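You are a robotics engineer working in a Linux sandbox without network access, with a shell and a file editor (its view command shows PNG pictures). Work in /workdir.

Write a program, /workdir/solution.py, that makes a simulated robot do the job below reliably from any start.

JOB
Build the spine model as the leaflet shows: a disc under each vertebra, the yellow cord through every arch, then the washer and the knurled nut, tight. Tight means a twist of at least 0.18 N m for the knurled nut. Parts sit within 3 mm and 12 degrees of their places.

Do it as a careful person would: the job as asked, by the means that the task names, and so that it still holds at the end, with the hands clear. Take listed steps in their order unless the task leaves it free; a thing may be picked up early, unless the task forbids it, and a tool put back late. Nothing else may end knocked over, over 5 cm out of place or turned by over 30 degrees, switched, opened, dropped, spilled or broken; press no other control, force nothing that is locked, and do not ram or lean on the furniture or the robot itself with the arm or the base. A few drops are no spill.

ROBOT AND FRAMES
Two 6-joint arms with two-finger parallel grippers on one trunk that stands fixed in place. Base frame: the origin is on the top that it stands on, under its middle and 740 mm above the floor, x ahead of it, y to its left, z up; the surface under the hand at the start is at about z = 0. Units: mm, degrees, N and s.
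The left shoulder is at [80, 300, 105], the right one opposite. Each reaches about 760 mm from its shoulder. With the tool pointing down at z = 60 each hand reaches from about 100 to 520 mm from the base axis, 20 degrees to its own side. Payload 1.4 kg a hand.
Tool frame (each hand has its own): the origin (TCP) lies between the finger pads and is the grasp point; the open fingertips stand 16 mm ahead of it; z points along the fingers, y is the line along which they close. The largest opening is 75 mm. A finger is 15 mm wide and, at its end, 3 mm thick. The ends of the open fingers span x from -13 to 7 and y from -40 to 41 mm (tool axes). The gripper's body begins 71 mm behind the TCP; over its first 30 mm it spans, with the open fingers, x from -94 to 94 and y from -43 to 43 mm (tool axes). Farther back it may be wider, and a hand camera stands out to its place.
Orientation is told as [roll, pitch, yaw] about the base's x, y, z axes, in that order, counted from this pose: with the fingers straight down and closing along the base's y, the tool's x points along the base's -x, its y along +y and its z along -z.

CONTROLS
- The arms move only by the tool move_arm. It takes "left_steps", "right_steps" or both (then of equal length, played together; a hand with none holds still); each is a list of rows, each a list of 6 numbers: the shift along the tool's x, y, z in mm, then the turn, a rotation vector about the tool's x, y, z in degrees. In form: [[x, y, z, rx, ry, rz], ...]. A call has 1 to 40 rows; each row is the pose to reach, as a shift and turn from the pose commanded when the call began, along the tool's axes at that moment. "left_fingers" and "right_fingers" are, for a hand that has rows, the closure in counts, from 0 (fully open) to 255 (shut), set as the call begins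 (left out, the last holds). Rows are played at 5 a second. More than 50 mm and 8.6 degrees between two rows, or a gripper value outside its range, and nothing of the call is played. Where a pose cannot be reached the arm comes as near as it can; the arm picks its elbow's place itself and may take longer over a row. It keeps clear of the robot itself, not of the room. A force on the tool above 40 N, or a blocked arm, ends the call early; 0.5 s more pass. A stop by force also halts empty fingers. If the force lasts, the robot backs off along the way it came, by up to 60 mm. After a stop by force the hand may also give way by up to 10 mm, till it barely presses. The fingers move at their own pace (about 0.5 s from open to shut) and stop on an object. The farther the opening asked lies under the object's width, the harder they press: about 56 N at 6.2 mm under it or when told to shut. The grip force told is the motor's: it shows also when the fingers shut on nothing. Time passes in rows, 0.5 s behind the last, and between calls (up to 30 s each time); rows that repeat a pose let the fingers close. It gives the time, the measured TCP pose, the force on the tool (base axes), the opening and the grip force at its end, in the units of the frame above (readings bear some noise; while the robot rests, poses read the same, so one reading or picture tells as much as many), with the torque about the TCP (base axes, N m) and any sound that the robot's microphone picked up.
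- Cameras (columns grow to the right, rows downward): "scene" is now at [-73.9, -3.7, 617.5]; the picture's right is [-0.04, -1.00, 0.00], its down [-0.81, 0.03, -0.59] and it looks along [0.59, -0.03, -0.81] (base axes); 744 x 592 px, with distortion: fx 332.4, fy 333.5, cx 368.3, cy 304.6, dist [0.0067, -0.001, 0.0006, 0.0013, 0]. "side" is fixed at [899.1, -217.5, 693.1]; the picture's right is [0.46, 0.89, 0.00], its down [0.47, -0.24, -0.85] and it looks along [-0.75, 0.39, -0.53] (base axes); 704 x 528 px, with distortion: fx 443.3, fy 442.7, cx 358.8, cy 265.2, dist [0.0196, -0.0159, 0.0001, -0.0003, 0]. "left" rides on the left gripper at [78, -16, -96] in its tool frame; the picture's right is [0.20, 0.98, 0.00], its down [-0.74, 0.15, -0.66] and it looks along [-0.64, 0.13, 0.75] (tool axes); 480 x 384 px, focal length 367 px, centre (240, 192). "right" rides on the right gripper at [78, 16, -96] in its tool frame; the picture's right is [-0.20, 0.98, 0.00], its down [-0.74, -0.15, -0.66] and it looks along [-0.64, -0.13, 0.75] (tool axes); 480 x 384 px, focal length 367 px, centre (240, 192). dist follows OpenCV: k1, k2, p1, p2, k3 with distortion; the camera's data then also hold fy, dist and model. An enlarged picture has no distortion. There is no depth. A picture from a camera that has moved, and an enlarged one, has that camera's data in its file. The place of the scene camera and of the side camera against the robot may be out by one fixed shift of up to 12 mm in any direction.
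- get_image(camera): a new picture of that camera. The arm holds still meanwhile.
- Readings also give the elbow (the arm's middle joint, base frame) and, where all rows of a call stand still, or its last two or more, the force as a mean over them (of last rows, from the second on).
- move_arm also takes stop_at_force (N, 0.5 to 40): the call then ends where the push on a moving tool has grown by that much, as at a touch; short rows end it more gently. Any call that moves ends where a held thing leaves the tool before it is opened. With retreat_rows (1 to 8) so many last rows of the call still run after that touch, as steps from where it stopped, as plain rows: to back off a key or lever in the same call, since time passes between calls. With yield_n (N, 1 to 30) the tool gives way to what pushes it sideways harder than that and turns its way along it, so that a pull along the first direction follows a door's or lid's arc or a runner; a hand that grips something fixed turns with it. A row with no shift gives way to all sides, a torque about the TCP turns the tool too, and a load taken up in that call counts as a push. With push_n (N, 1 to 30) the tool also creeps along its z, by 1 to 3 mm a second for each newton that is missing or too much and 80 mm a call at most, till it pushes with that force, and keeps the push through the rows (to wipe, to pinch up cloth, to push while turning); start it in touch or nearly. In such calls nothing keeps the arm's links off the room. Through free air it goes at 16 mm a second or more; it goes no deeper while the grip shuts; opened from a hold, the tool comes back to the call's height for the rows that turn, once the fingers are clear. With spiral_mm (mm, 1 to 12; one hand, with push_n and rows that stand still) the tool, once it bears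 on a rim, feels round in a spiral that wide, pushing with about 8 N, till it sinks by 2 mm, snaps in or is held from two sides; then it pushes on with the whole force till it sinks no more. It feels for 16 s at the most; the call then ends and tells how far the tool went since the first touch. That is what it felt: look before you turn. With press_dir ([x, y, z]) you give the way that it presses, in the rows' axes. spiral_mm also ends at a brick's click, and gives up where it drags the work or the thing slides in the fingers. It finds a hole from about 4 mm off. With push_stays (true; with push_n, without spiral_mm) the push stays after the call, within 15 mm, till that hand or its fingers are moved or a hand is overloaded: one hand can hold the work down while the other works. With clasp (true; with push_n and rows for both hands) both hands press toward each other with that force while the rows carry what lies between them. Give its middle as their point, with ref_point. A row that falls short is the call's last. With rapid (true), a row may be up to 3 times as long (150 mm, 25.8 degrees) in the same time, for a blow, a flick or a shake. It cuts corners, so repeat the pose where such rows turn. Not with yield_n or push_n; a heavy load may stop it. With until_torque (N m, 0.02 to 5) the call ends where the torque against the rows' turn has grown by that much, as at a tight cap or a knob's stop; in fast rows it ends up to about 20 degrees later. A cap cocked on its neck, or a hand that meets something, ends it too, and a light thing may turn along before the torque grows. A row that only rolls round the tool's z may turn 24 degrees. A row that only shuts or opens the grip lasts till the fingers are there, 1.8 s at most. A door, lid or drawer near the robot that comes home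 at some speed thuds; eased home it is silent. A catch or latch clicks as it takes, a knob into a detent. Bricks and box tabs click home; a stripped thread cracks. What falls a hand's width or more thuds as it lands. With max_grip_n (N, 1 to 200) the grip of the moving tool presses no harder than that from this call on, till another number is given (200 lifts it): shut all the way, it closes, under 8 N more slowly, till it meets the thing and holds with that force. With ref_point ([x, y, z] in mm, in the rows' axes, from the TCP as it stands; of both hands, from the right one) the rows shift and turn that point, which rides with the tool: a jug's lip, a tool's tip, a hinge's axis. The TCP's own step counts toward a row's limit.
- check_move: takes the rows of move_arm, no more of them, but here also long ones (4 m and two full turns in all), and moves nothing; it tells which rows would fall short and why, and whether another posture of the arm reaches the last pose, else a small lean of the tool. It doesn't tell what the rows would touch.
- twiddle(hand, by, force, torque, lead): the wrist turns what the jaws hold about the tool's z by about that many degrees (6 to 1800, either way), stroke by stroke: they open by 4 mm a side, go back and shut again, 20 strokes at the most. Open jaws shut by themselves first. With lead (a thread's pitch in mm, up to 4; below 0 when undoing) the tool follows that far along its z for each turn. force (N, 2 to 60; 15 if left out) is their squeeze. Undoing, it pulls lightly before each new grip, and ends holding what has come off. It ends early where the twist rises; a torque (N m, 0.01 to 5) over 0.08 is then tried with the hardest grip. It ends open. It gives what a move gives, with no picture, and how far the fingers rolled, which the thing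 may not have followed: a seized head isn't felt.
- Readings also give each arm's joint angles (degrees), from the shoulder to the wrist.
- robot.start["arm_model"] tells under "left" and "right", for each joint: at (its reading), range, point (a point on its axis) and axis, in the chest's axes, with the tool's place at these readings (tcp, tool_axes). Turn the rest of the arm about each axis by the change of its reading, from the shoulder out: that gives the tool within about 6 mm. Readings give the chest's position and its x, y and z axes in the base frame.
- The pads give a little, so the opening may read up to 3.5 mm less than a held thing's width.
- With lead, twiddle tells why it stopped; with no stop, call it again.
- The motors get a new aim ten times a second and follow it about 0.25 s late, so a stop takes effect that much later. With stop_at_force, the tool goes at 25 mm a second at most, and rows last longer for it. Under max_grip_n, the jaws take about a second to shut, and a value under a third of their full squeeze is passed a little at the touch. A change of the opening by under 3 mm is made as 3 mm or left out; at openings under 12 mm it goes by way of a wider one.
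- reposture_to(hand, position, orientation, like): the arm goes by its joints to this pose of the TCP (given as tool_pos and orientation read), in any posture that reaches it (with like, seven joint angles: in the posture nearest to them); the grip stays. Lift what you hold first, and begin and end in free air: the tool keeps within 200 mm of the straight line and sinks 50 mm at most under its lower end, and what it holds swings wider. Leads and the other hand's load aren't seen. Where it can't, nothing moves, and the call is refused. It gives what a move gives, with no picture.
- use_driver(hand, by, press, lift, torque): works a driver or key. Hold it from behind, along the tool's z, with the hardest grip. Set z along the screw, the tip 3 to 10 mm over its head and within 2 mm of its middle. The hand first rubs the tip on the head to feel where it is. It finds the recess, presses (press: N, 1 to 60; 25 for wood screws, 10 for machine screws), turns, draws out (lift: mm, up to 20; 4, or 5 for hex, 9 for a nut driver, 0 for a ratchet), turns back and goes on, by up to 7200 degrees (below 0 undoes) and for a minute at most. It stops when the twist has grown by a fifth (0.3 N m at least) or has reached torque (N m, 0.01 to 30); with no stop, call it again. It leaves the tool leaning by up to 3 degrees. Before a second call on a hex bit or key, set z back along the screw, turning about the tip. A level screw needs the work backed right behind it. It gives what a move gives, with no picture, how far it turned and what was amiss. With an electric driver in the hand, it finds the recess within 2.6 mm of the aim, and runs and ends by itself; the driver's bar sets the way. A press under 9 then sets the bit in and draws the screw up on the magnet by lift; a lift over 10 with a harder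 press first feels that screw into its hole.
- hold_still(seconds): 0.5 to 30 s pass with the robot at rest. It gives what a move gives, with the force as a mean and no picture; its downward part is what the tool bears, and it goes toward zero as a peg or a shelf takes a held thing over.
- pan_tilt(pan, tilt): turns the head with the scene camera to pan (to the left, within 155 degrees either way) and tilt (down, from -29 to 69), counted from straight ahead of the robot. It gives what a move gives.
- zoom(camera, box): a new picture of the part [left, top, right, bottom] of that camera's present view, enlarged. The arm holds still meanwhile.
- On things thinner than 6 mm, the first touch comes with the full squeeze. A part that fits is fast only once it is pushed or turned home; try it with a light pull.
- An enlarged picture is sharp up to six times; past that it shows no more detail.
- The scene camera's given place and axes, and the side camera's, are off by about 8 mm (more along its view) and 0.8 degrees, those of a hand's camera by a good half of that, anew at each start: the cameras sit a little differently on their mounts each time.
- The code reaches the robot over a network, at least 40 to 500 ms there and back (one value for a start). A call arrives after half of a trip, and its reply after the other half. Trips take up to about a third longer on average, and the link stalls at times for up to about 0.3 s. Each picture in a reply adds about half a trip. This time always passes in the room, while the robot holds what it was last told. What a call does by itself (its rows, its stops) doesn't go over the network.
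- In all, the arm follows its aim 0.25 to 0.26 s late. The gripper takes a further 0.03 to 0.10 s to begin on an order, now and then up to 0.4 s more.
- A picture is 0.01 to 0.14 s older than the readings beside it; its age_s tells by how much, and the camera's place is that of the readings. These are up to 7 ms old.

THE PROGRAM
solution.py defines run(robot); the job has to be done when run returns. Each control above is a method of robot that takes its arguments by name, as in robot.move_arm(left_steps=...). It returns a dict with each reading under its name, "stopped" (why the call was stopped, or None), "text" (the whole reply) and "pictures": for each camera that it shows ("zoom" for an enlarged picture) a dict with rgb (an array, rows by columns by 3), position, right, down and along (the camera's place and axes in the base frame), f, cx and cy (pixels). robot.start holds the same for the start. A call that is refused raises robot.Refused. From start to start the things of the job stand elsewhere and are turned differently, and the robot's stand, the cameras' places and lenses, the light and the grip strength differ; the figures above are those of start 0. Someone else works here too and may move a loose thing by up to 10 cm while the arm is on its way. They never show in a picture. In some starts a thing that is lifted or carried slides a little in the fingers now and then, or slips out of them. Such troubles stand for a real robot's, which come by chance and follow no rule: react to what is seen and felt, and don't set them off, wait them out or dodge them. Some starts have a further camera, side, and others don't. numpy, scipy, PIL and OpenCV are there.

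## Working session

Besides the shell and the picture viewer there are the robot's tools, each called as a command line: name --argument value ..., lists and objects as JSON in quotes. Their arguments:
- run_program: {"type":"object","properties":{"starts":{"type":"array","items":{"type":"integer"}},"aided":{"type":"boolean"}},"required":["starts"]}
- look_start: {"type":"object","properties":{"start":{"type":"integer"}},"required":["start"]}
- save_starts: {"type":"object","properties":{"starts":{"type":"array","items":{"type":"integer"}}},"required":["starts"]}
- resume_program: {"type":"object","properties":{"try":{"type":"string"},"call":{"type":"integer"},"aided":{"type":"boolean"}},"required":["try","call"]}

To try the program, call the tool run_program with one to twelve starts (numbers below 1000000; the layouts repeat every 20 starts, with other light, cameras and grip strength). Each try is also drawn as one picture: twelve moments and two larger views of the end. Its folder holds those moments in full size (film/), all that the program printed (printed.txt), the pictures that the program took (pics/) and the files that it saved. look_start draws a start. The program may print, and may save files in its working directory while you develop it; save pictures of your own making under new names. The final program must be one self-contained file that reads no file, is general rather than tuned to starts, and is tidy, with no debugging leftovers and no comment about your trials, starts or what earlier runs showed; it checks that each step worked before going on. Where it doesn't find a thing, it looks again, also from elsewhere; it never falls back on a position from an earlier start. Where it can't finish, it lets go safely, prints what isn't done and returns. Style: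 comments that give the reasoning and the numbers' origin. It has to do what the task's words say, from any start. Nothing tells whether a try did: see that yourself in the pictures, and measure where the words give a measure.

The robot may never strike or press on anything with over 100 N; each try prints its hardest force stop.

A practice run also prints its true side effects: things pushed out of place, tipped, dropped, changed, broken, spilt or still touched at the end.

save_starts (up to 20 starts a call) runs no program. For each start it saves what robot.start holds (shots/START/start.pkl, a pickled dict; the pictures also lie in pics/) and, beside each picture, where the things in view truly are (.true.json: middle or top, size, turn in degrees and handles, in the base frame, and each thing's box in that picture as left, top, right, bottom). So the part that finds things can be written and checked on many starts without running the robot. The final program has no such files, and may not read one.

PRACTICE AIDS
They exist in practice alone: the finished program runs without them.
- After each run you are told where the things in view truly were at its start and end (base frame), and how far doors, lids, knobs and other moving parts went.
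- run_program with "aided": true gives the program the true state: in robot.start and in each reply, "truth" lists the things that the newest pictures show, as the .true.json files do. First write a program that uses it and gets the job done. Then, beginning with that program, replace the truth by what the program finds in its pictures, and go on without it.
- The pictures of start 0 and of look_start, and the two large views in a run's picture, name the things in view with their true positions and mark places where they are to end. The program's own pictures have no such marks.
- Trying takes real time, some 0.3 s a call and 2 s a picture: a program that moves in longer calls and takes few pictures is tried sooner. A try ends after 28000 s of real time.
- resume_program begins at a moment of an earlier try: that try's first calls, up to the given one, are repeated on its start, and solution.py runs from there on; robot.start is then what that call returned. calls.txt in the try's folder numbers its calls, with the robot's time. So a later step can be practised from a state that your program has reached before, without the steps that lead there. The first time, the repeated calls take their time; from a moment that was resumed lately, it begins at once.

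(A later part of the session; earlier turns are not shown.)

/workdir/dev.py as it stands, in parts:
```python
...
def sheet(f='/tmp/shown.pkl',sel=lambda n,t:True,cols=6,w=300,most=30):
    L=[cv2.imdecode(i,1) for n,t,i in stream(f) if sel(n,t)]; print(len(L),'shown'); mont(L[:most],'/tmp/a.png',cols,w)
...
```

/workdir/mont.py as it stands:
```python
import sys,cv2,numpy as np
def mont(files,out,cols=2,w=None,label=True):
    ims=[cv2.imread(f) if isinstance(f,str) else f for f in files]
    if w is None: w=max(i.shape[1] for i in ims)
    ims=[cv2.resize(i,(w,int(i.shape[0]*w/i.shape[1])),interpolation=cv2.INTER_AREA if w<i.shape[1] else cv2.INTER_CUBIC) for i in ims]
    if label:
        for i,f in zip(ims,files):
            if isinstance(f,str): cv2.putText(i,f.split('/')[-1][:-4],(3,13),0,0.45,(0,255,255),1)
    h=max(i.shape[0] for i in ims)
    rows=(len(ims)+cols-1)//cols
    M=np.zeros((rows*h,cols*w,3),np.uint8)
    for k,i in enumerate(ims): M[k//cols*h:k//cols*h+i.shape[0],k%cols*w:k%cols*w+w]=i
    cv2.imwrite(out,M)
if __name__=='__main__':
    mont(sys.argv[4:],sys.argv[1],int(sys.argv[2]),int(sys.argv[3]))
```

```bash
cd /workdir; cat o; cat dev.py | head -150; ./o 032_start1 | grep -v '^ *[0-9.]* *[0-9.]* *cal' | tail -120 | cut -c1-200
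```

```text
#!/bin/bash
# o [run]: tidy log of the newest (or given) run
r=${1:-$(ls runs | tail -1)}; grep -v -e '] trim' -e '] found' -e '] cal [0-9] ' runs/$r/out.txt | grep -v -e '^    ' | cut -c1-230
"""offline helpers: import the modules in src as one namespace"""
import glob,pickle,json,numpy as np
np.set_printoptions(precision=2,suppress=True,linewidth=200)
for _f in sorted(glob.glob('/workdir/src/*.py')): exec(compile(open(_f).read(),_f,'exec'),globals())
class Fake:
    class Refused(Exception): pass
    def __init__(s,n): s.start=pickle.load(open(f'/workdir/shots/{n}/start.pkl','rb'))
def truth(n):
    T={}
    for f in sorted(glob.glob(f'/workdir/shots/{n}/pics/*.true.json')):
        for t in json.load(open(f))['things']:
            if 'centre' in t: T[(t['name'],tuple(t['centre']))]=t
    return list(T.values())
import pickle as _pickle, os
from mont import mont
_state={'n':0,'clock':0,'shown':'/tmp/shown.pkl'}
exec(open('/workdir/show.py').read())
quiet={'trim','found','cal'}
def log(*a): a[0] in quiet or print('[%d]'%_state['n'],*['%.2f'%b if isinstance(b,(float,np.floating)) else b for b in a])
def stream(f):
    out=[]
    with open(f,'rb') as h:
        while True:
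            try: out.append(pickle.load(h))
            except Exception: return out
def decode(r):
    r=dict(r); r['pictures']={k:{**p,'rgb':cv2.imdecode(p['rgb'],1)} for k,p in r['pictures'].items()}; return r
class End(BaseException): pass
class Replay:
    class Refused(Exception): pass
    def __init__(s,run):
        s.calls=stream(f'/workdir/runs/{run}/replay.pkl'); s.start=decode(s.calls[0][2]); s.i=0; _state['n']=0
    def __getattr__(s,name):
        def f(**kw):
            s.i+=1
            if s.i>=len(s.calls) or s.calls[s.i][0]!=name: raise End(s.i,name)
            if 'refused' in s.calls[s.i][2]: raise s.Refused(s.calls[s.i][2]['refused'])
            _state['n']+=1; return decode(s.calls[s.i][2])
        return f
def fresh():
    if os.path.exists('/tmp/shown.pkl'): os.remove('/tmp/shown.pkl')
def sheet(f='/tmp/shown.pkl',sel=lambda n,t:True,cols=6,w=300,most=30):
    L=[cv2.imdecode(i,1) for n,t,i in stream(f) if sel(n,t)]; print(len(L),'shown'); mont(L[:most],'/tmp/a.png',cols,w)
def true_parts(n):
    out=[]
    for t in truth(n%20):
        k=next((k for k in ORDER if k.name in t['name']),None)
        if k is None: continue
        c=np.array(t['centre'],float)
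        if k in VERTEBRAE: c-=26.5*level(t['yaw']+90)
        out.append((k,c,wrap(t['yaw']+90),t['tilt']))
    return out
def miss(n,part):
    m=(part.place+part.top)/2
    k,c,yaw,tilt=min((t for t in true_parts(n) if t[0] is part.kind),key=lambda t:np.linalg.norm(t[1]-m))
    return m-c,(wrap(part.yaw-yaw) if k in VERTEBRAE else 0),tilt

def load_state(run,call,robot=None):
    blob=dict(stream(f'/workdir/runs/{run}/states.pkl'))[call]
    return _thaw(blob,robot)
def checkpoint(job): pass
def at_call(run,call,src=None):
    """job as it was at a checkpoint, wired to the recorded replies that follow"""
    r=Replay(run); first=r.calls[0][1].get('first',0); r.i=call-first; _state['n']=call
    return load_state(src or run,call,r)
def pics(run,calls,cols=3,w=480):
    C=stream(f'/workdir/runs/{run}/replay.pkl'); first=C[0][1].get('first',0); ims=[]
    for n in calls:
        if not 0<n-first<len(C) or 'refused' in C[n-first][2]: continue
        for p in decode(C[n-first][2])['pictures'].values():
            im=np.ascontiguousarray(p['rgb'][:,:,::-1] if p['down'][2]<0 else p['rgb'][::-1,::-1,::-1]); cv2.putText(im,str(n),(3,15),0,.55,(255,0,255),2); ims.append(im)
    print(len(ims),'pictures'); mont(ims,'/tmp/a.png',cols,w)
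[227 416s] seen right 0.63 [ 0.58 -0.57  0.05] [ 0.39 -1.24 -0.22] rod 0.83 0.45
[227 416s] beside [-0.36  1.64  0.  ] [ 0.02  0.08 -0.73] 3.77
[229 418s] seen left 0.42 [-1.13  1.25 -2.5 ] [-0.43 -0.15  0.18] rod 0.69 0.23
[230 418s] seen right 0.67 [ 0.47 -0.17  0.19] [ 0.19 -1.17 -0.16] rod 0.81 -0.02
[230 418s] beside [-0.92 -0.13  0.  ] [ 0.15  0.15 -0.73] 3.71
[232 421s] seen left 0.42 [-0.92  1.17 -2.55] [-0.14 -0.06 -0.33] rod 0.59 0.16
[233 421s] seen right 0.70 [-1.61 -0.58  0.45] [ 0.69 -0.51  0.65] rod 0.86 -0.04
[233 421s] beside [ 0.31 -0.53  0.  ] [-0.17  0.04 -1.01] 1.58
[233 421s] checkpoint
[234 424s] lower 224.00 [-0.29  0.13  1.47] [0.4, 2.2, 2.3]
[235 427s] lower 191.00 [-1.2   1.07  0.43] [0.5, 2.4, 1.0]
[236 429s] lower 136.00 [-1.25  1.33  2.41] [1.3, 1.7, 2.1]
[240 434s] seated purple vertebra 0.47 [-0.98  0.93  1.54] [ 0.    0.   -3.66]
[240 434s] checkpoint
[240 434s] fetch disc right 2.70 [ 372.64 -201.24   10.04] az 40.00 above 16.97
[243 440s] look disc 0.73 [ 369.7  -204.3    10.18] [-2.93 -3.06  0.15] 0.42 0.00
[246 444s] arrived [1.77 0.03 1.46]
[248 448s] gripped 37.20 41.00 24.70 [ 2.06 -0.05 -0.87]
[253 459s] seen left 0.47 [ 3.85  3.69 -2.15] [-1.97  0.09 -0.03] rod 0.64 -0.34
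[254 459s] seen right 0.51 [-0.5  -0.01 -1.35] [ 0.77 -0.5  -0.  ] rod 0.76 -0.44
[254 459s] beside [4.72 3.16 0.  ] [ 1.59 -0.38  0.  ] 13.94
[256 462s] seen left 0.26 [13.73  8.05 -2.74] [  3.07 -10.64   0.24] rod 0.74 -0.14
[257 462s] seen right 0.28 [-1.34 -2.33 -2.98] [-1.49  6.13  0.  ] rod 0.72 0.55
[257 462s] beside [15.31  5.9   0.  ] [-3.08 10.63 -0.  ] 5.56
[259 464s] seen left 0.34 [ 6.38  4.81 -2.32] [-1.34 -1.23 -0.  ] rod 0.75 -0.22
[260 464s] seen right 0.25 [ 1.18 -0.64  3.  ] [-0.12  1.88 -0.  ] rod 0.84 -0.19
[260 464s] beside [4.78 1.82 0.  ] [ 0.55  1.21 -0.  ] 9.31
[262 467s] seen left 0.38 [7.45 2.05 3.17] [-1.    0.5  -0.01] rod 0.76 -0.13
[263 467s] seen right 0.27 [ 0.9  -0.97  3.41] [-1.8  4.5 -0. ] rod 0.61 -0.07
[263 467s] beside [8.51 2.64 0.  ] [2.1  1.02 0.  ] 6.75
[265 469s] seen left 0.37 [-0.67 -3.24 -0.36] [-5.29  0.72 -0.15] rod 0.75 -0.07
[266 469s] seen right 0.29 [0.27 2.68 3.39] [-0.98  0.04 -0.  ] rod 0.42 0.36
[266 469s] beside [-3.92  3.55  0.  ] [ 6.42 -0.11  0.  ] 8.05
[268 472s] seen left 0.37 [4.59 2.   0.27] [-0.07  0.99  0.01] rod 0.73 -0.07
[269 472s] seen right 0.37 [-0.59  0.5  -1.42] [ 0.22 -1.68  0.  ] rod 0.33 -0.24
[269 472s] beside [ 7.41 -0.58  0.  ] [ 0.04 -1.04 -0.  ] 0.96
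[271 474s] seen left 0.35 [10.58  4.62  7.72] [ 2.58 -0.2   0.  ] rod 0.74 -0.04
[272 474s] TROUBLE the rod is not where it was
[272 474s] checkpoint
[281 488s] base 0.58 [-7.51  0.16 -0.01] -0.50
[285 505s] seen left 0.34 [ 9.09  5.73 -5.69] [ 2.2   0.32 -0.04] rod 0.43 -1.83
[286 505s] TROUBLE the disc does not sit right in the fingers
[286 505s] checkpoint
[295 519s] base 0.57 [-0.67  0.9  -0.  ] 0.50
[301 538s] fetch disc right 2.91 [ 404.37 -228.62   10.04] az 20.00 above 16.56
[304 542s] TROUBLE the disc is not where it was
[304 542s] checkpoint
[311 547s] base 0.57 [-0.42  0.99 -0.  ] 0.00
[311 547s] fetch disc right 3.23 [ 370.55 -235.94   10.  ] az 10.00 above 16.56
[314 557s] look disc 0.73 [ 368.14 -234.65   10.47] [-2.41  1.29  0.47] -1.01 0.00
[317 562s] arrived [-0.54  0.18  0.16]
[318 565s] gripped 37.20 41.00 24.10 [-0.26 -0.21 -1.  ]
[323 578s] seen left 0.35 [ 4.08  2.51 -3.41] [-0.15 -1.43  0.01] rod 0.42 -1.34
[324 578s] seen right 0.51 [-0.7  -0.22 -1.56] [-0.19  1.84 -0.  ] rod 0.74 0.64
[324 578s] beside [4.12 1.87 0.  ] [0.53 1.09 0.  ] 11.35
[326 581s] seen left 0.33 [10.64  6.29  0.62] [ 1.51 -2.96  0.01] rod 0.44 -1.41
[327 581s] seen right 0.43 [-1.   -1.82 -2.22] [-1.14  2.96 -0.  ] rod 0.86 1.06
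[327 581s] beside [7.54 2.74 0.  ] [-0.88  2.81  0.  ] 5.16
[329 583s] seen left 0.34 [12.42  6.46 -1.52] [ 0.03 -8.28  0.36] rod 0.46 -1.51
[330 583s] TROUBLE the disc does not sit right in the fingers
[330 583s] checkpoint
[339 597s] base 0.58 [-0.65  1.75 -0.  ] 0.00
[343 614s] seen left 0.60 [-6.44 -1.67  1.14] [-2.01  4.81  0.03] rod 0.47 -2.06
[344 614s] seen right 0.50 [0.68 0.29 2.75] [ 0.48 -0.17 -0.  ] rod 0.89 0.70
[344 614s] beside [-9.35  1.27  0.  ] [ 1.93 -4.89  0.  ] 16.00
[346 617s] seen left 0.32 [14.16  8.   -4.63] [ 0.44 -8.98  0.28] rod 0.46 -2.09
[347 617s] seen right 0.25 [ 0.16  1.5  -0.49] [ 5.67 -4.19 -0.  ] rod 0.73 -0.23
[347 617s] beside [12.83  6.7   0.  ] [-4.55  6.05  0.  ] 7.86
[349 620s] seen left 0.35 [ 9.9   4.63 -0.43] [-0.53 -0.47 -0.  ] rod 0.48 -2.11
[350 620s] TROUBLE the disc does not sit right in the fingers
[350 620s] checkpoint
[359 634s] base 0.58 [-0.69  2.15 -0.  ] 0.00
[365 652s] fetch disc right 3.31 [ 342.85 -170.6    10.04] az 50.00 above 16.56
[368 656s] look disc 0.53 [ 326.58 -172.18   11.59] [-16.27  -1.58   1.55] -0.20 0.00
[371 661s] arrived [ 0.22 -0.65 -0.92]
[372 664s] gripped 39.90 41.00 25.00 [ 0.34 -0.59 -0.9 ]
[377 677s] seen left 0.33 [ 2.41  3.15 -3.12] [-2.12  0.15  0.  ] rod 0.38 -1.86
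[378 677s] seen right 0.50 [-0.51 -0.02 -1.57] [ 2.13  0.32 -0.  ] rod 0.78 -0.50
[378 677s] beside [ 1.86 -0.06  0.  ] [ 0.59 -1.71  0.  ] 12.14
[380 679s] seen left 0.30 [15.59  8.37 -3.34] [-0.51 -6.94  0.13] rod 0.40 -1.79
[381 679s] seen right 0.28 [-0.81 -2.11 -2.59] [ 1.48  2.9  -0.  ] rod 0.69 -0.42
[381 679s] beside [15.51  4.38  0.  ] [-1.23  5.82  0.  ] 6.29
[383 682s] seen left 0.39 [12.64  6.94  2.4 ] [ 0.51 -0.15  0.01] rod 0.39 -1.75
[384 682s] TROUBLE the disc does not sit right in the fingers
[384 682s] checkpoint
[393 696s] base 0.58 [-0.8   1.96 -0.  ] 0.00
[397 714s] seen left 0.55 [-10.9   -4.35   1.85] [-1.69  4.84  0.03] rod 0.38 -1.80
[398 714s] seen right 0.38 [0.9  0.3  3.71] [ 0.47 -0.09 -0.  ] rod 0.89 0.63
[398 714s] beside [-14.3   -0.18   0.  ] [ 1.45 -4.74  0.  ] 16.64
[400 717s] TROUBLE the disc does not sit right in the fingers
[400 717s] checkpoint
[409 731s] base 0.58 [-0.74  2.18 -0.  ] 0.00
[415 749s] fetch disc right 2.71 [ 371.67 -201.16   10.04] az 40.00 above 16.97
[418 753s] look disc 0.78 [ 369.94 -203.2    10.54] [-1.74 -2.03  0.5 ] 0.34 0.00
[421 758s] arrived [-2.89 -0.85 -1.31]
[422 761s] gripped 37.20 41.00 24.60 [ 0.43 -0.47 -1.11]
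[427 774s] seen left 0.33 [ 2.5   2.65 -4.94] [-4.25  2.82 -0.04] rod 0.47 -2.14
[428 774s] seen right 0.43 [-0.81 -0.19 -3.11] [ 2.17  0.93 -0.  ] rod 0.80 -0.36
[428 774s] beside [2.27 0.77 0.  ] [ 2.87 -4.44 -0.  ] 11.54
[430 777s] seen left 0.31 [11.48  8.13  0.19] [-0.78  7.54  0.16] rod 0.48 -2.04
[431 777s] seen right 0.40 [-0.66 -1.42 -2.37] [-4.55  2.32  0.  ] rod 0.78 -0.30
[431 777s] beside [11.3   2.24  0.  ] [ 4.49 -5.52  0.  ] 6.30
[433 780s] seen left 0.35 [13.94  7.92  2.65] [0.41 2.59 0.  ] rod 0.50 -2.07
[434 780s] seen right 0.37 [ 0.26 -0.86  2.84] [0.21 1.06 0.  ] rod 0.81 -0.34
[434 780s] beside [11.14  5.19  0.  ] [-1.48 -3.03  0.  ] 7.98
[436 782s] seen left 0.31 [6.61 3.88 2.09] [ 2.63  0.65 -0.05] rod 0.51 -1.30
[437 782s] seen right 0.39 [ 0.34 -1.84 -0.58] [-0.95  0.27 -0.  ] rod 0.82 -0.23
[437 782s] beside [7.24 2.66 0.  ] [-2.12 -0.24  0.  ] 5.27
[439 784s] seen left 0.35 [10.75  5.18  5.29] [-0.94  1.41 -0.  ] rod 0.48 -0.86
[440 784s] seen right 0.43 [ 1.13 -1.09  1.17] [ 4.23 -5.86  0.  ] rod 0.69 -0.15
[440 784s] beside [9.59 6.33 0.  ] [-0.95 -2.6   0.  ] 2.79
[442 787s] seen left 0.33 [8.07 3.65 5.53] [1.31 0.32 0.  ] rod 0.50 -0.83
[443 787s] seen right 0.43 [ 1.03 -0.77 -1.62] [ 1.38 -4.64 -0.  ] rod 0.64 0.79
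[443 787s] beside [7.21 4.   0.  ] [-1.65 -0.52  0.  ] 0.08
[445 788s] seen left 0.33 [7.   3.34 2.77] [ 2.23  1.76 -0.05] rod 0.51 -0.91
[446 788s] seen right 0.47 [ 1.22 -1.22  0.29] [-0.23 -6.15  0.  ] rod 0.75 0.12
[446 788s] beside [8.45 1.29 0.  ] [-1.97 -0.73  0.  ] 5.22
[447 791s] TROUBLE the disc does not come over the rod
[447 791s] GAVE UP the disc does not come over the rod
[455 817s] cpu 90.73
```

```bash
cd /workdir; ls -la --time-style=full-iso runs/032_start1 runs/032_start5 | cut -c20-120; cat show.py harness.py; cat > /tmp/s.py <<'E'
from dev import *
sheet('runs/032_start1/shown.pkl',lambda n,t:n in (227,253,254,256,257,259,323,326) ,cols=6,w=300,most=24)
E
PYTHONPATH=. python3 /tmp/s.py
```

```text
 agent     4096 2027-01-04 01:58:49.318163551 +0000 .
 agent     4096 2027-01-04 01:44:31.774132209 +0000 ..
 agent     8666 1970-01-01 00:00:00.000000000 +0000 calls.txt
 agent     4096 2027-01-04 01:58:49.150163545 +0000 film
 agent  1434589 1970-01-01 00:00:00.000000000 +0000 film.png
 agent    48187 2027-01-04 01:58:33.398162969 +0000 out.txt
 agent    20480 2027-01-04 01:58:03.708465086 +0000 pics
 agent      184 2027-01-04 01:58:05.091298784 +0000 printed.txt
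 agent 28747357 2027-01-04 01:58:33.398162969 +0000 replay.pkl
 agent  7884574 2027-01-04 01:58:03.782161887 +0000 shown.pkl
 agent   109204 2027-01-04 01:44:31.781533161 +0000 solution.py
 agent    97262 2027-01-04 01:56:37.698158741 +0000 states.pkl



 agent     4096 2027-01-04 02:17:06.618203657 +0000 .
 agent     4096 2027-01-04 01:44:31.774132209 +0000 ..
 agent    13860 1970-01-01 00:00:00.000000000 +0000 calls.txt
 agent     4096 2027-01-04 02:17:06.346203647 +0000 film
 agent  1406820 1970-01-01 00:00:00.000000000 +0000 film.png
 agent    77369 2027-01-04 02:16:42.430202773 +0000 out.txt
 agent    20480 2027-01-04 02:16:03.960409428 +0000 pics
 agent      110 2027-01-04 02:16:04.006201368 +0000 printed.txt
 agent 31504301 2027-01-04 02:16:42.430202773 +0000 replay.pkl
 agent 10484806 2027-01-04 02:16:04.006201368 +0000 shown.pkl
 agent   109204 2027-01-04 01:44:31.763248532 +0000 solution.py
 agent   202712 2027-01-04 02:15:28.018200053 +0000 states.pkl

_shown=[]
def show(tag, patch, outline=None, shift=(0, 0), score=0):
    if isinstance(patch, Sighting): patch, outline, shift, score = patch.patch, patch.outline, patch.shift, patch.score
    k = 300 / patch.rgb.shape[0]
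    im = patch.rgb[:, :, ::-1].copy(); im[patch.shown == 0, 2] //= 2
    im = cv2.resize(im, (300, 300), interpolation=cv2.INTER_CUBIC if k > 1 else cv2.INTER_AREA)
    if outline is not None:
        for p in (((outline[::(2 if len(outline) > 120 else 1), :2] + shift) * patch.scale + patch.half + .5) * k).astype(int):
            if 0 <= p.min() and p.max() < 300: im[p[1], p[0]] = (0, 255, 255) if im[p[1], p[0]].mean() < 150 else (0, 0, 255)
    cv2.putText(im, '%d %s %.2f (%.1f %.1f)' % (_state['n'], tag, score, *shift), (2, 12), 0, .42, (255, 0, 255), 1)
    with open(_state.get('shown', 'shown.pkl'), 'ab') as f: _pickle.dump((_state['n'], tag, cv2.imencode('.jpg', im, [cv2.IMWRITE_JPEG_QUALITY, 92])[1]), f)

import io as _io, zlib as _zlib
def _freeze(job):
    class P(_pickle.Pickler):
        def persistent_id(s, o):
            if isinstance(o, type) and globals().get(o.__name__) is o: return ('g', o.__name__)
            if isinstance(o, Kind): return ('k', o.name)
            if o is job.link.robot: return ('r', '')
            if isinstance(o, np.ndarray) and o.size > 20000: return ('n', '')
    f = _io.BytesIO(); P(f).dump(job); return _zlib.compress(f.getvalue())
def _thaw(blob, robot):
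    class U(_pickle.Unpickler):
        def persistent_load(s, p):
            return globals()[p[1]] if p[0] == 'g' else next(k for k in ORDER if k.name == p[1]) if p[0] == 'k' else robot if p[0] == 'r' else None
    return U(_io.BytesIO(_zlib.decompress(blob))).load()

# ---- dev harness
import pickle as _pickle, time as _time, traceback as _tb
np.set_printoptions(precision=2, suppress=True, linewidth=220)
_out = open('out.txt', 'w')
_state = {'n': _RESUME[0] if _RESUME else 0, 'clock': 0}
def log(*a):
    _out.write('[%d %.0fs] ' % (_state['n'], _state['clock']) + ' '.join('%.2f' % b if isinstance(b, (float, np.floating)) else str(b) for b in a) + '\n'); _out.flush()
class _Proxy:
    def __init__(s, robot):
        s.robot = robot; s.start = robot.start; s.Refused = robot.Refused
        s.file = open('replay.pkl', 'wb'); s.keep('start', {'first': _state['n']}, robot.start)
    def keep(s, name, kw, r):
        r = dict(r)
        r['pictures'] = {k: {**p, 'rgb': cv2.imencode('.jpg', p['rgb'], [cv2.IMWRITE_JPEG_QUALITY, 97, cv2.IMWRITE_JPEG_SAMPLING_FACTOR, cv2.IMWRITE_JPEG_SAMPLING_FACTOR_444])[1]} for k, p in (r.get('pictures') or {}).items()}
        _pickle.dump((name, kw, r), s.file); s.file.flush()
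    def __getattr__(s, name):
        def f(**kw):
            try: r = getattr(s.robot, name)(**kw)
            except s.robot.Refused as e:
                s.keep(name, kw, {'refused': str(e)}); raise
            _state['n'] += 1; _state['clock'] = r.get('clock', _state['clock']); s.keep(name, kw, r); return r
        return f
def checkpoint(job):
    with open('states.pkl', 'ab') as f: _pickle.dump((_state['n'], _freeze(job)), f)
    log('checkpoint')
_run = run
def run(robot):
    t = _time.process_time()
    try:
        if _RESUME:
            import base64
            resume(_thaw(base64.b64decode(_RESUME[1]), _Proxy(robot)))
        else: _run(_Proxy(robot))
    except Exception: log(_tb.format_exc()); print('CRASH')
    log('cpu', _time.process_time() - t)Traceback (most recent call last):
  File "/tmp/s.py", line 1, in <module>
    from dev import *
  File "/workdir/dev.py", line 4, in <module>
    for _f in sorted(glob.glob('/workdir/src/*.py')): exec(compile(open(_f).read(),_f,'exec'),globals())
                                                      ~~~~^^^^^^^^^^^^^^^^^^^^^^^^^^^^^^^^^^^^^^^^^^^^^^
  File "/workdir/src/10_head.py", line 8, in <module>
    import cv2
ModuleNotFoundError: No module named 'cv2'
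```

View /tmp/a.png

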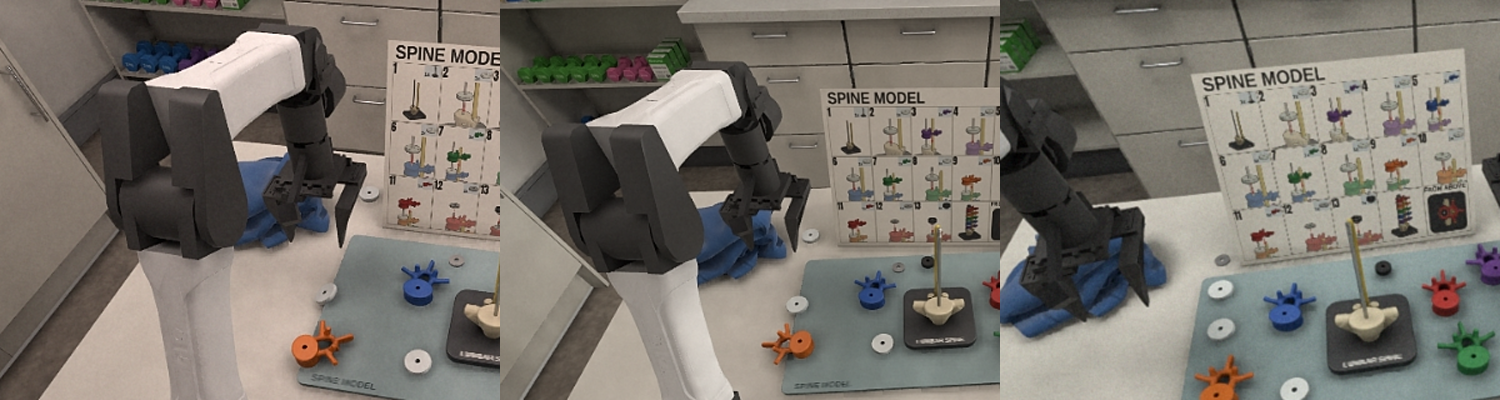

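```bash
cd /workdir; cat > py <<'E'
#!/bin/bash
# py 'code' : run with dev namespace
cd /workdir; python3 -c "from dev import *
$1"
E
chmod +x py; ./py "sheet('runs/032_start1/shown.pkl',lambda n,t:n in (227,253,254,256,257,259,323,326) ,cols=6,w=300,most=24)"
```

```text
24 shown
```

View /tmp/a.png

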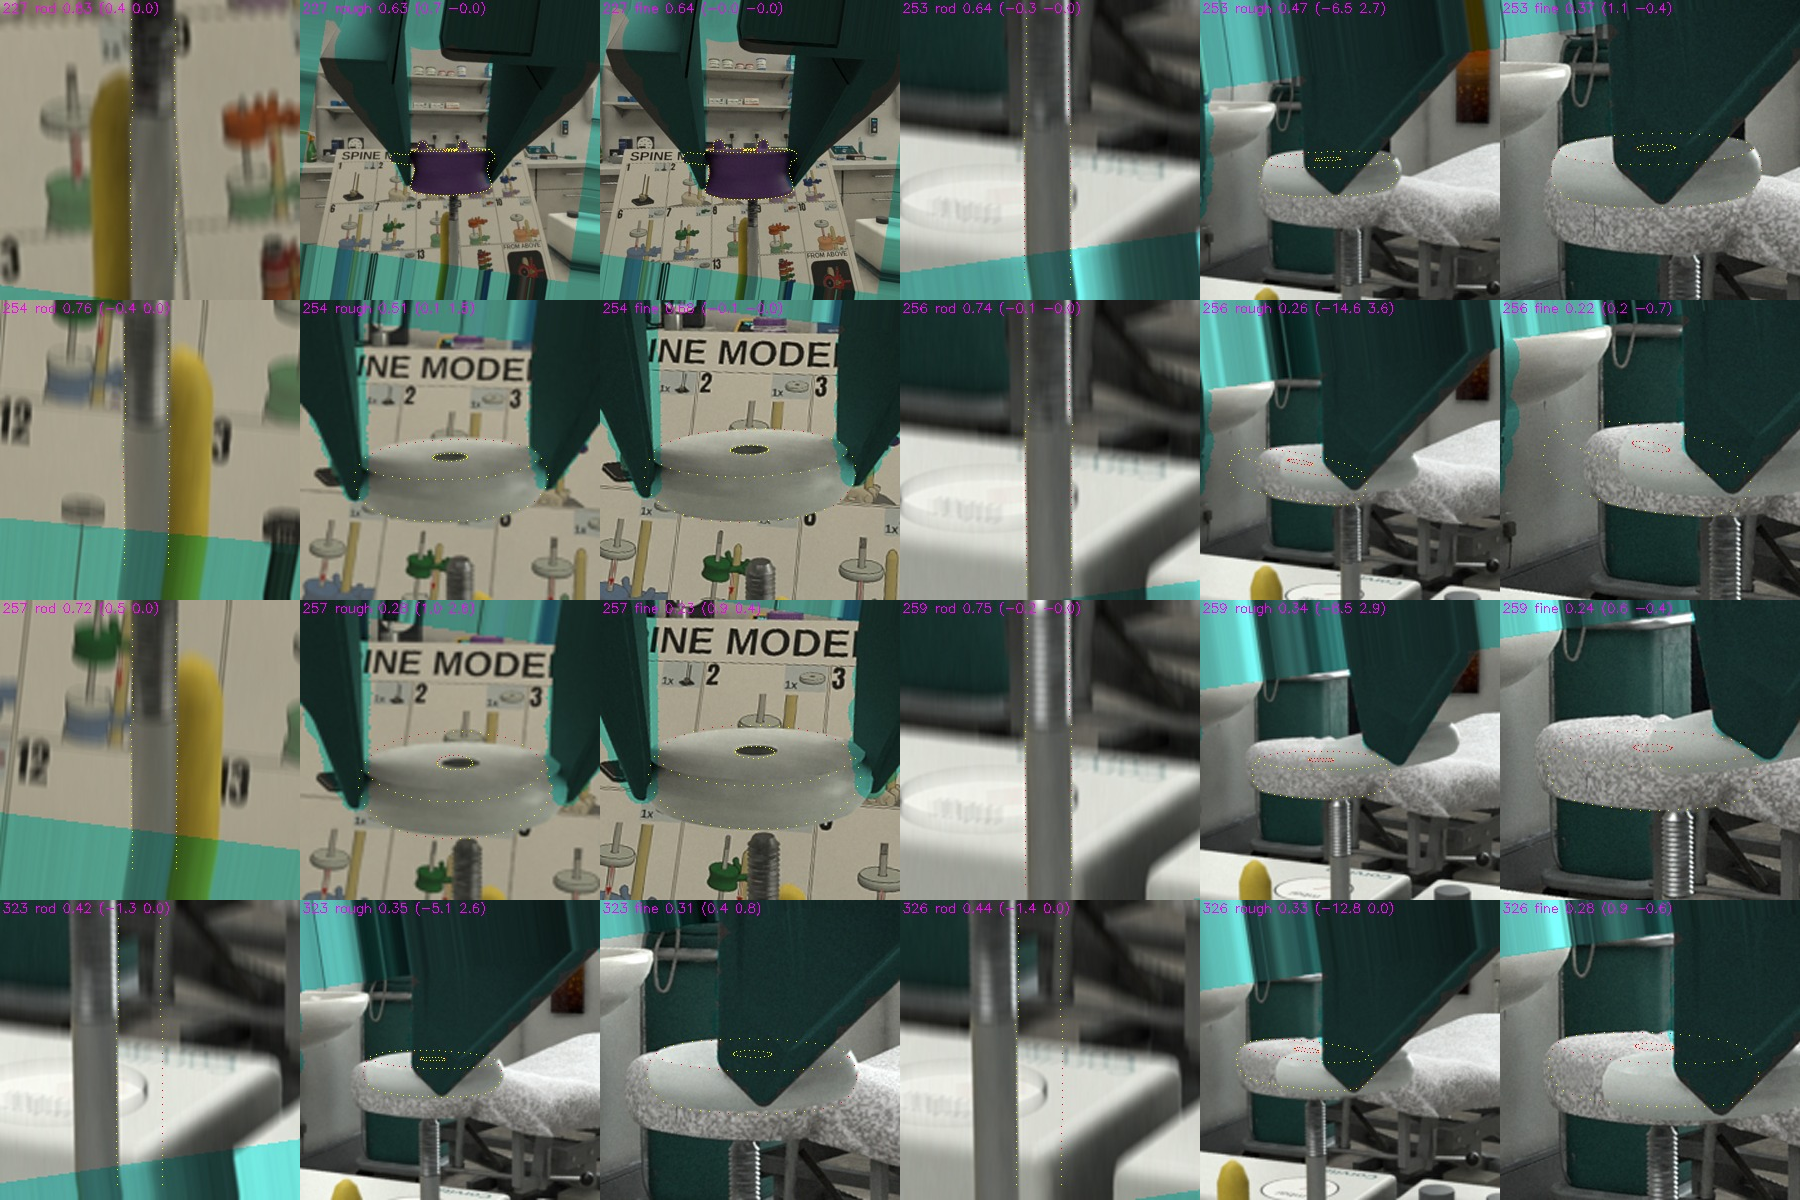

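```bash
cd /workdir; ls --time-style=full-iso -l runs/032_start5/pics | awk '{print $7,$9}' | sed -n '2,4p;100,101p;$p'; ls runs/032_start5/pics/*.png | wc -l;  ls runs/032_start1/pics/*.png | wc -l; stat -c '%w %y %n' runs/032_start*/out.txt; ./o 032_start1 | head -48 | cut -c1-170
```

```text
00:00:00.000000000 000_left.json
00:00:00.000000000 000_left.png
00:00:00.000000000 000_right.json
00:00:00.000000000 111_zoom.json
00:00:00.000000000 111_zoom.png
00:00:00.000000000 758_zoom.png
286
213
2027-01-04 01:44:32.578132238 +0000 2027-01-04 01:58:33.398162969 +0000 runs/032_start1/out.txt
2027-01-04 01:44:32.582132238 +0000 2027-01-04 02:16:42.430202773 +0000 runs/032_start5/out.txt
[13 14s] mat 0.68 [359.4  -19.4   10.04] 4.40 [ 173.86   -2.44  -10.      0.   -288.      0.  ]
[14 14s] base 0.58 [346.93 -16.47  16.02] cord [0.65 0.24 0.47 0.36]
[68 132s] cal 116 0.96 (array([ 1.49,  0.65, -0.85,  0.53,  0.35,  0.18]), array([ 1.39,  0.4 , -5.57,  1.01, -0.14,  0.02])) (array([-0.98,  0.88, -0.54,  3.26, -0.34, -
[68 132s] rod [332.87 -23.8   10.01] cord [ 30.33   1.84 216.31] 3.47
[69 132s] mat 0.77 [358.71 -22.05  10.04] 4.00 [ 178.14  -14.43  -10.      0.   -304.      0.  ]
[69 132s] checkpoint
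[69 132s] fetch disc right 3.41 [ 356.52 -254.5    10.4 ] az 10.00 above 16.56
[72 146s] look disc 0.75 [ 355.01 -255.12   10.77] [-1.52 -0.62  0.37] -0.80 0.00
[75 151s] arrived [0.21 1.62 0.25]
[76 153s] gripped 39.90 41.00 20.80 [ 0.09  1.8  -1.2 ]
[81 167s] seen left 0.40 [ 3.64  3.87 -2.89] [-0.89 -0.03 -0.01] rod 0.64 -0.79
[82 167s] seen right 0.49 [-0.65  0.03 -1.86] [0.76 0.06 0.  ] rod 0.69 0.26
[82 167s] beside [4.8  2.42 0.  ] [ 0.53 -0.5   0.  ] 12.98
[84 169s] seen left 0.35 [14.83  7.24 -2.49] [ 1.35 -8.93  0.29] rod 0.76 -0.51
[85 169s] seen right 0.25 [ 0.36  1.25 -0.24] [ 3.   -5.72 -0.  ] rod 0.71 0.44
[85 169s] beside [13.38  7.87  0.  ] [-2.08  7.73 -0.  ] 8.39
[87 172s] seen left 0.36 [8.44 3.26 1.08] [-1.9  -2.44  0.05] rod 0.72 -0.43
[88 172s] TROUBLE the disc does not sit right in the fingers
[88 172s] checkpoint
[97 186s] base 0.60 [-0.8   0.25 -0.  ] 0.00
[101 201s] seen left 0.61 [-14.77  -7.73   1.24] [-2.12  6.59  0.11] rod 0.68 -0.17
[102 201s] seen right 0.49 [ 0.36 -0.18  1.83] [ 0.05 -0.72  0.  ] rod 0.87 0.74
[102 201s] beside [-14.11  -5.5    0.  ] [ 2.35 -6.5   0.  ] 16.23
[104 204s] seen left 0.29 [12.5   8.07 -5.17] [ 4.49 -9.1   0.06] rod 0.74 -0.10
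[105 204s] TROUBLE the disc does not sit right in the fingers
[105 204s] checkpoint
[114 218s] base 0.60 [-0.74  0.3   0.  ] 0.00
[120 235s] fetch disc left 3.35 [277.25  92.3   10.31] az -50.00 above 16.56
[123 242s] look disc 0.68 [276.05  92.65  11.44] [-1.19  0.35  1.13] 1.61 0.00
[126 246s] arrived [-0.4  -0.7  -0.26]
[127 250s] gripped 36.90 41.00 23.70 [-1.63 -1.19 -0.84]
[132 261s] seen right 0.37 [-11.26   9.11  -4.8 ] [ 1.76  6.18 -0.06] rod 0.63 0.86
[133 261s] seen left 0.37 [-0.89 -0.95 -0.68] [-3.8   3.63  0.  ] rod 0.77 -0.30
[133 261s] beside [-12.01   6.48   0.  ] [  1.55 -10.19   0.  ] 12.20
[135 264s] seen right 0.42 [-1.19 -0.27 -4.22] [ 1.16  7.49 -0.16] rod 0.70 0.57
[136 264s] seen left 0.35 [-0.67 -0.23 -3.35] [ 2.39  1.5  -0.  ] rod 0.66 -0.51
[136 264s] beside [-0.81  2.21  0.  ] [-2.47 -6.75  0.  ] 5.97
[138 267s] seen right 0.39 [-7.48  9.26  3.69] [8.25 6.84 0.1 ] rod 0.72 0.44
[139 267s] TROUBLE the disc does not sit right in the fingers
[139 267s] checkpoint
[148 282s] base 0.59 [-1.67  0.42 -0.  ] 0.00
[152 298s] seen right 0.43 [-0.72  0.21 -3.5 ] [ 1.5   6.68 -0.13] rod 0.75 0.38
[153 298s] seen left 0.28 [-0.11  0.94 -1.6 ] [ 3.59  2.48 -0.  ] rod 0.54 -0.52
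[153 298s] beside [-1.18  1.05  0.  ] [-3.65 -5.6   0.  ] 9.06
[155 301s] seen right 0.44 [ 1.6  -3.81 -3.83] [10.8  11.46 -0.1 ] rod 0.72 0.31
[156 301s] TROUBLE the disc does not sit right in the fingers
[156 301s] checkpoint
[159 311s] TROUBLE the left arm stopped: stopped in row 27 (left hand): the held thing left the tool; the commanded pose is now the measured one
```

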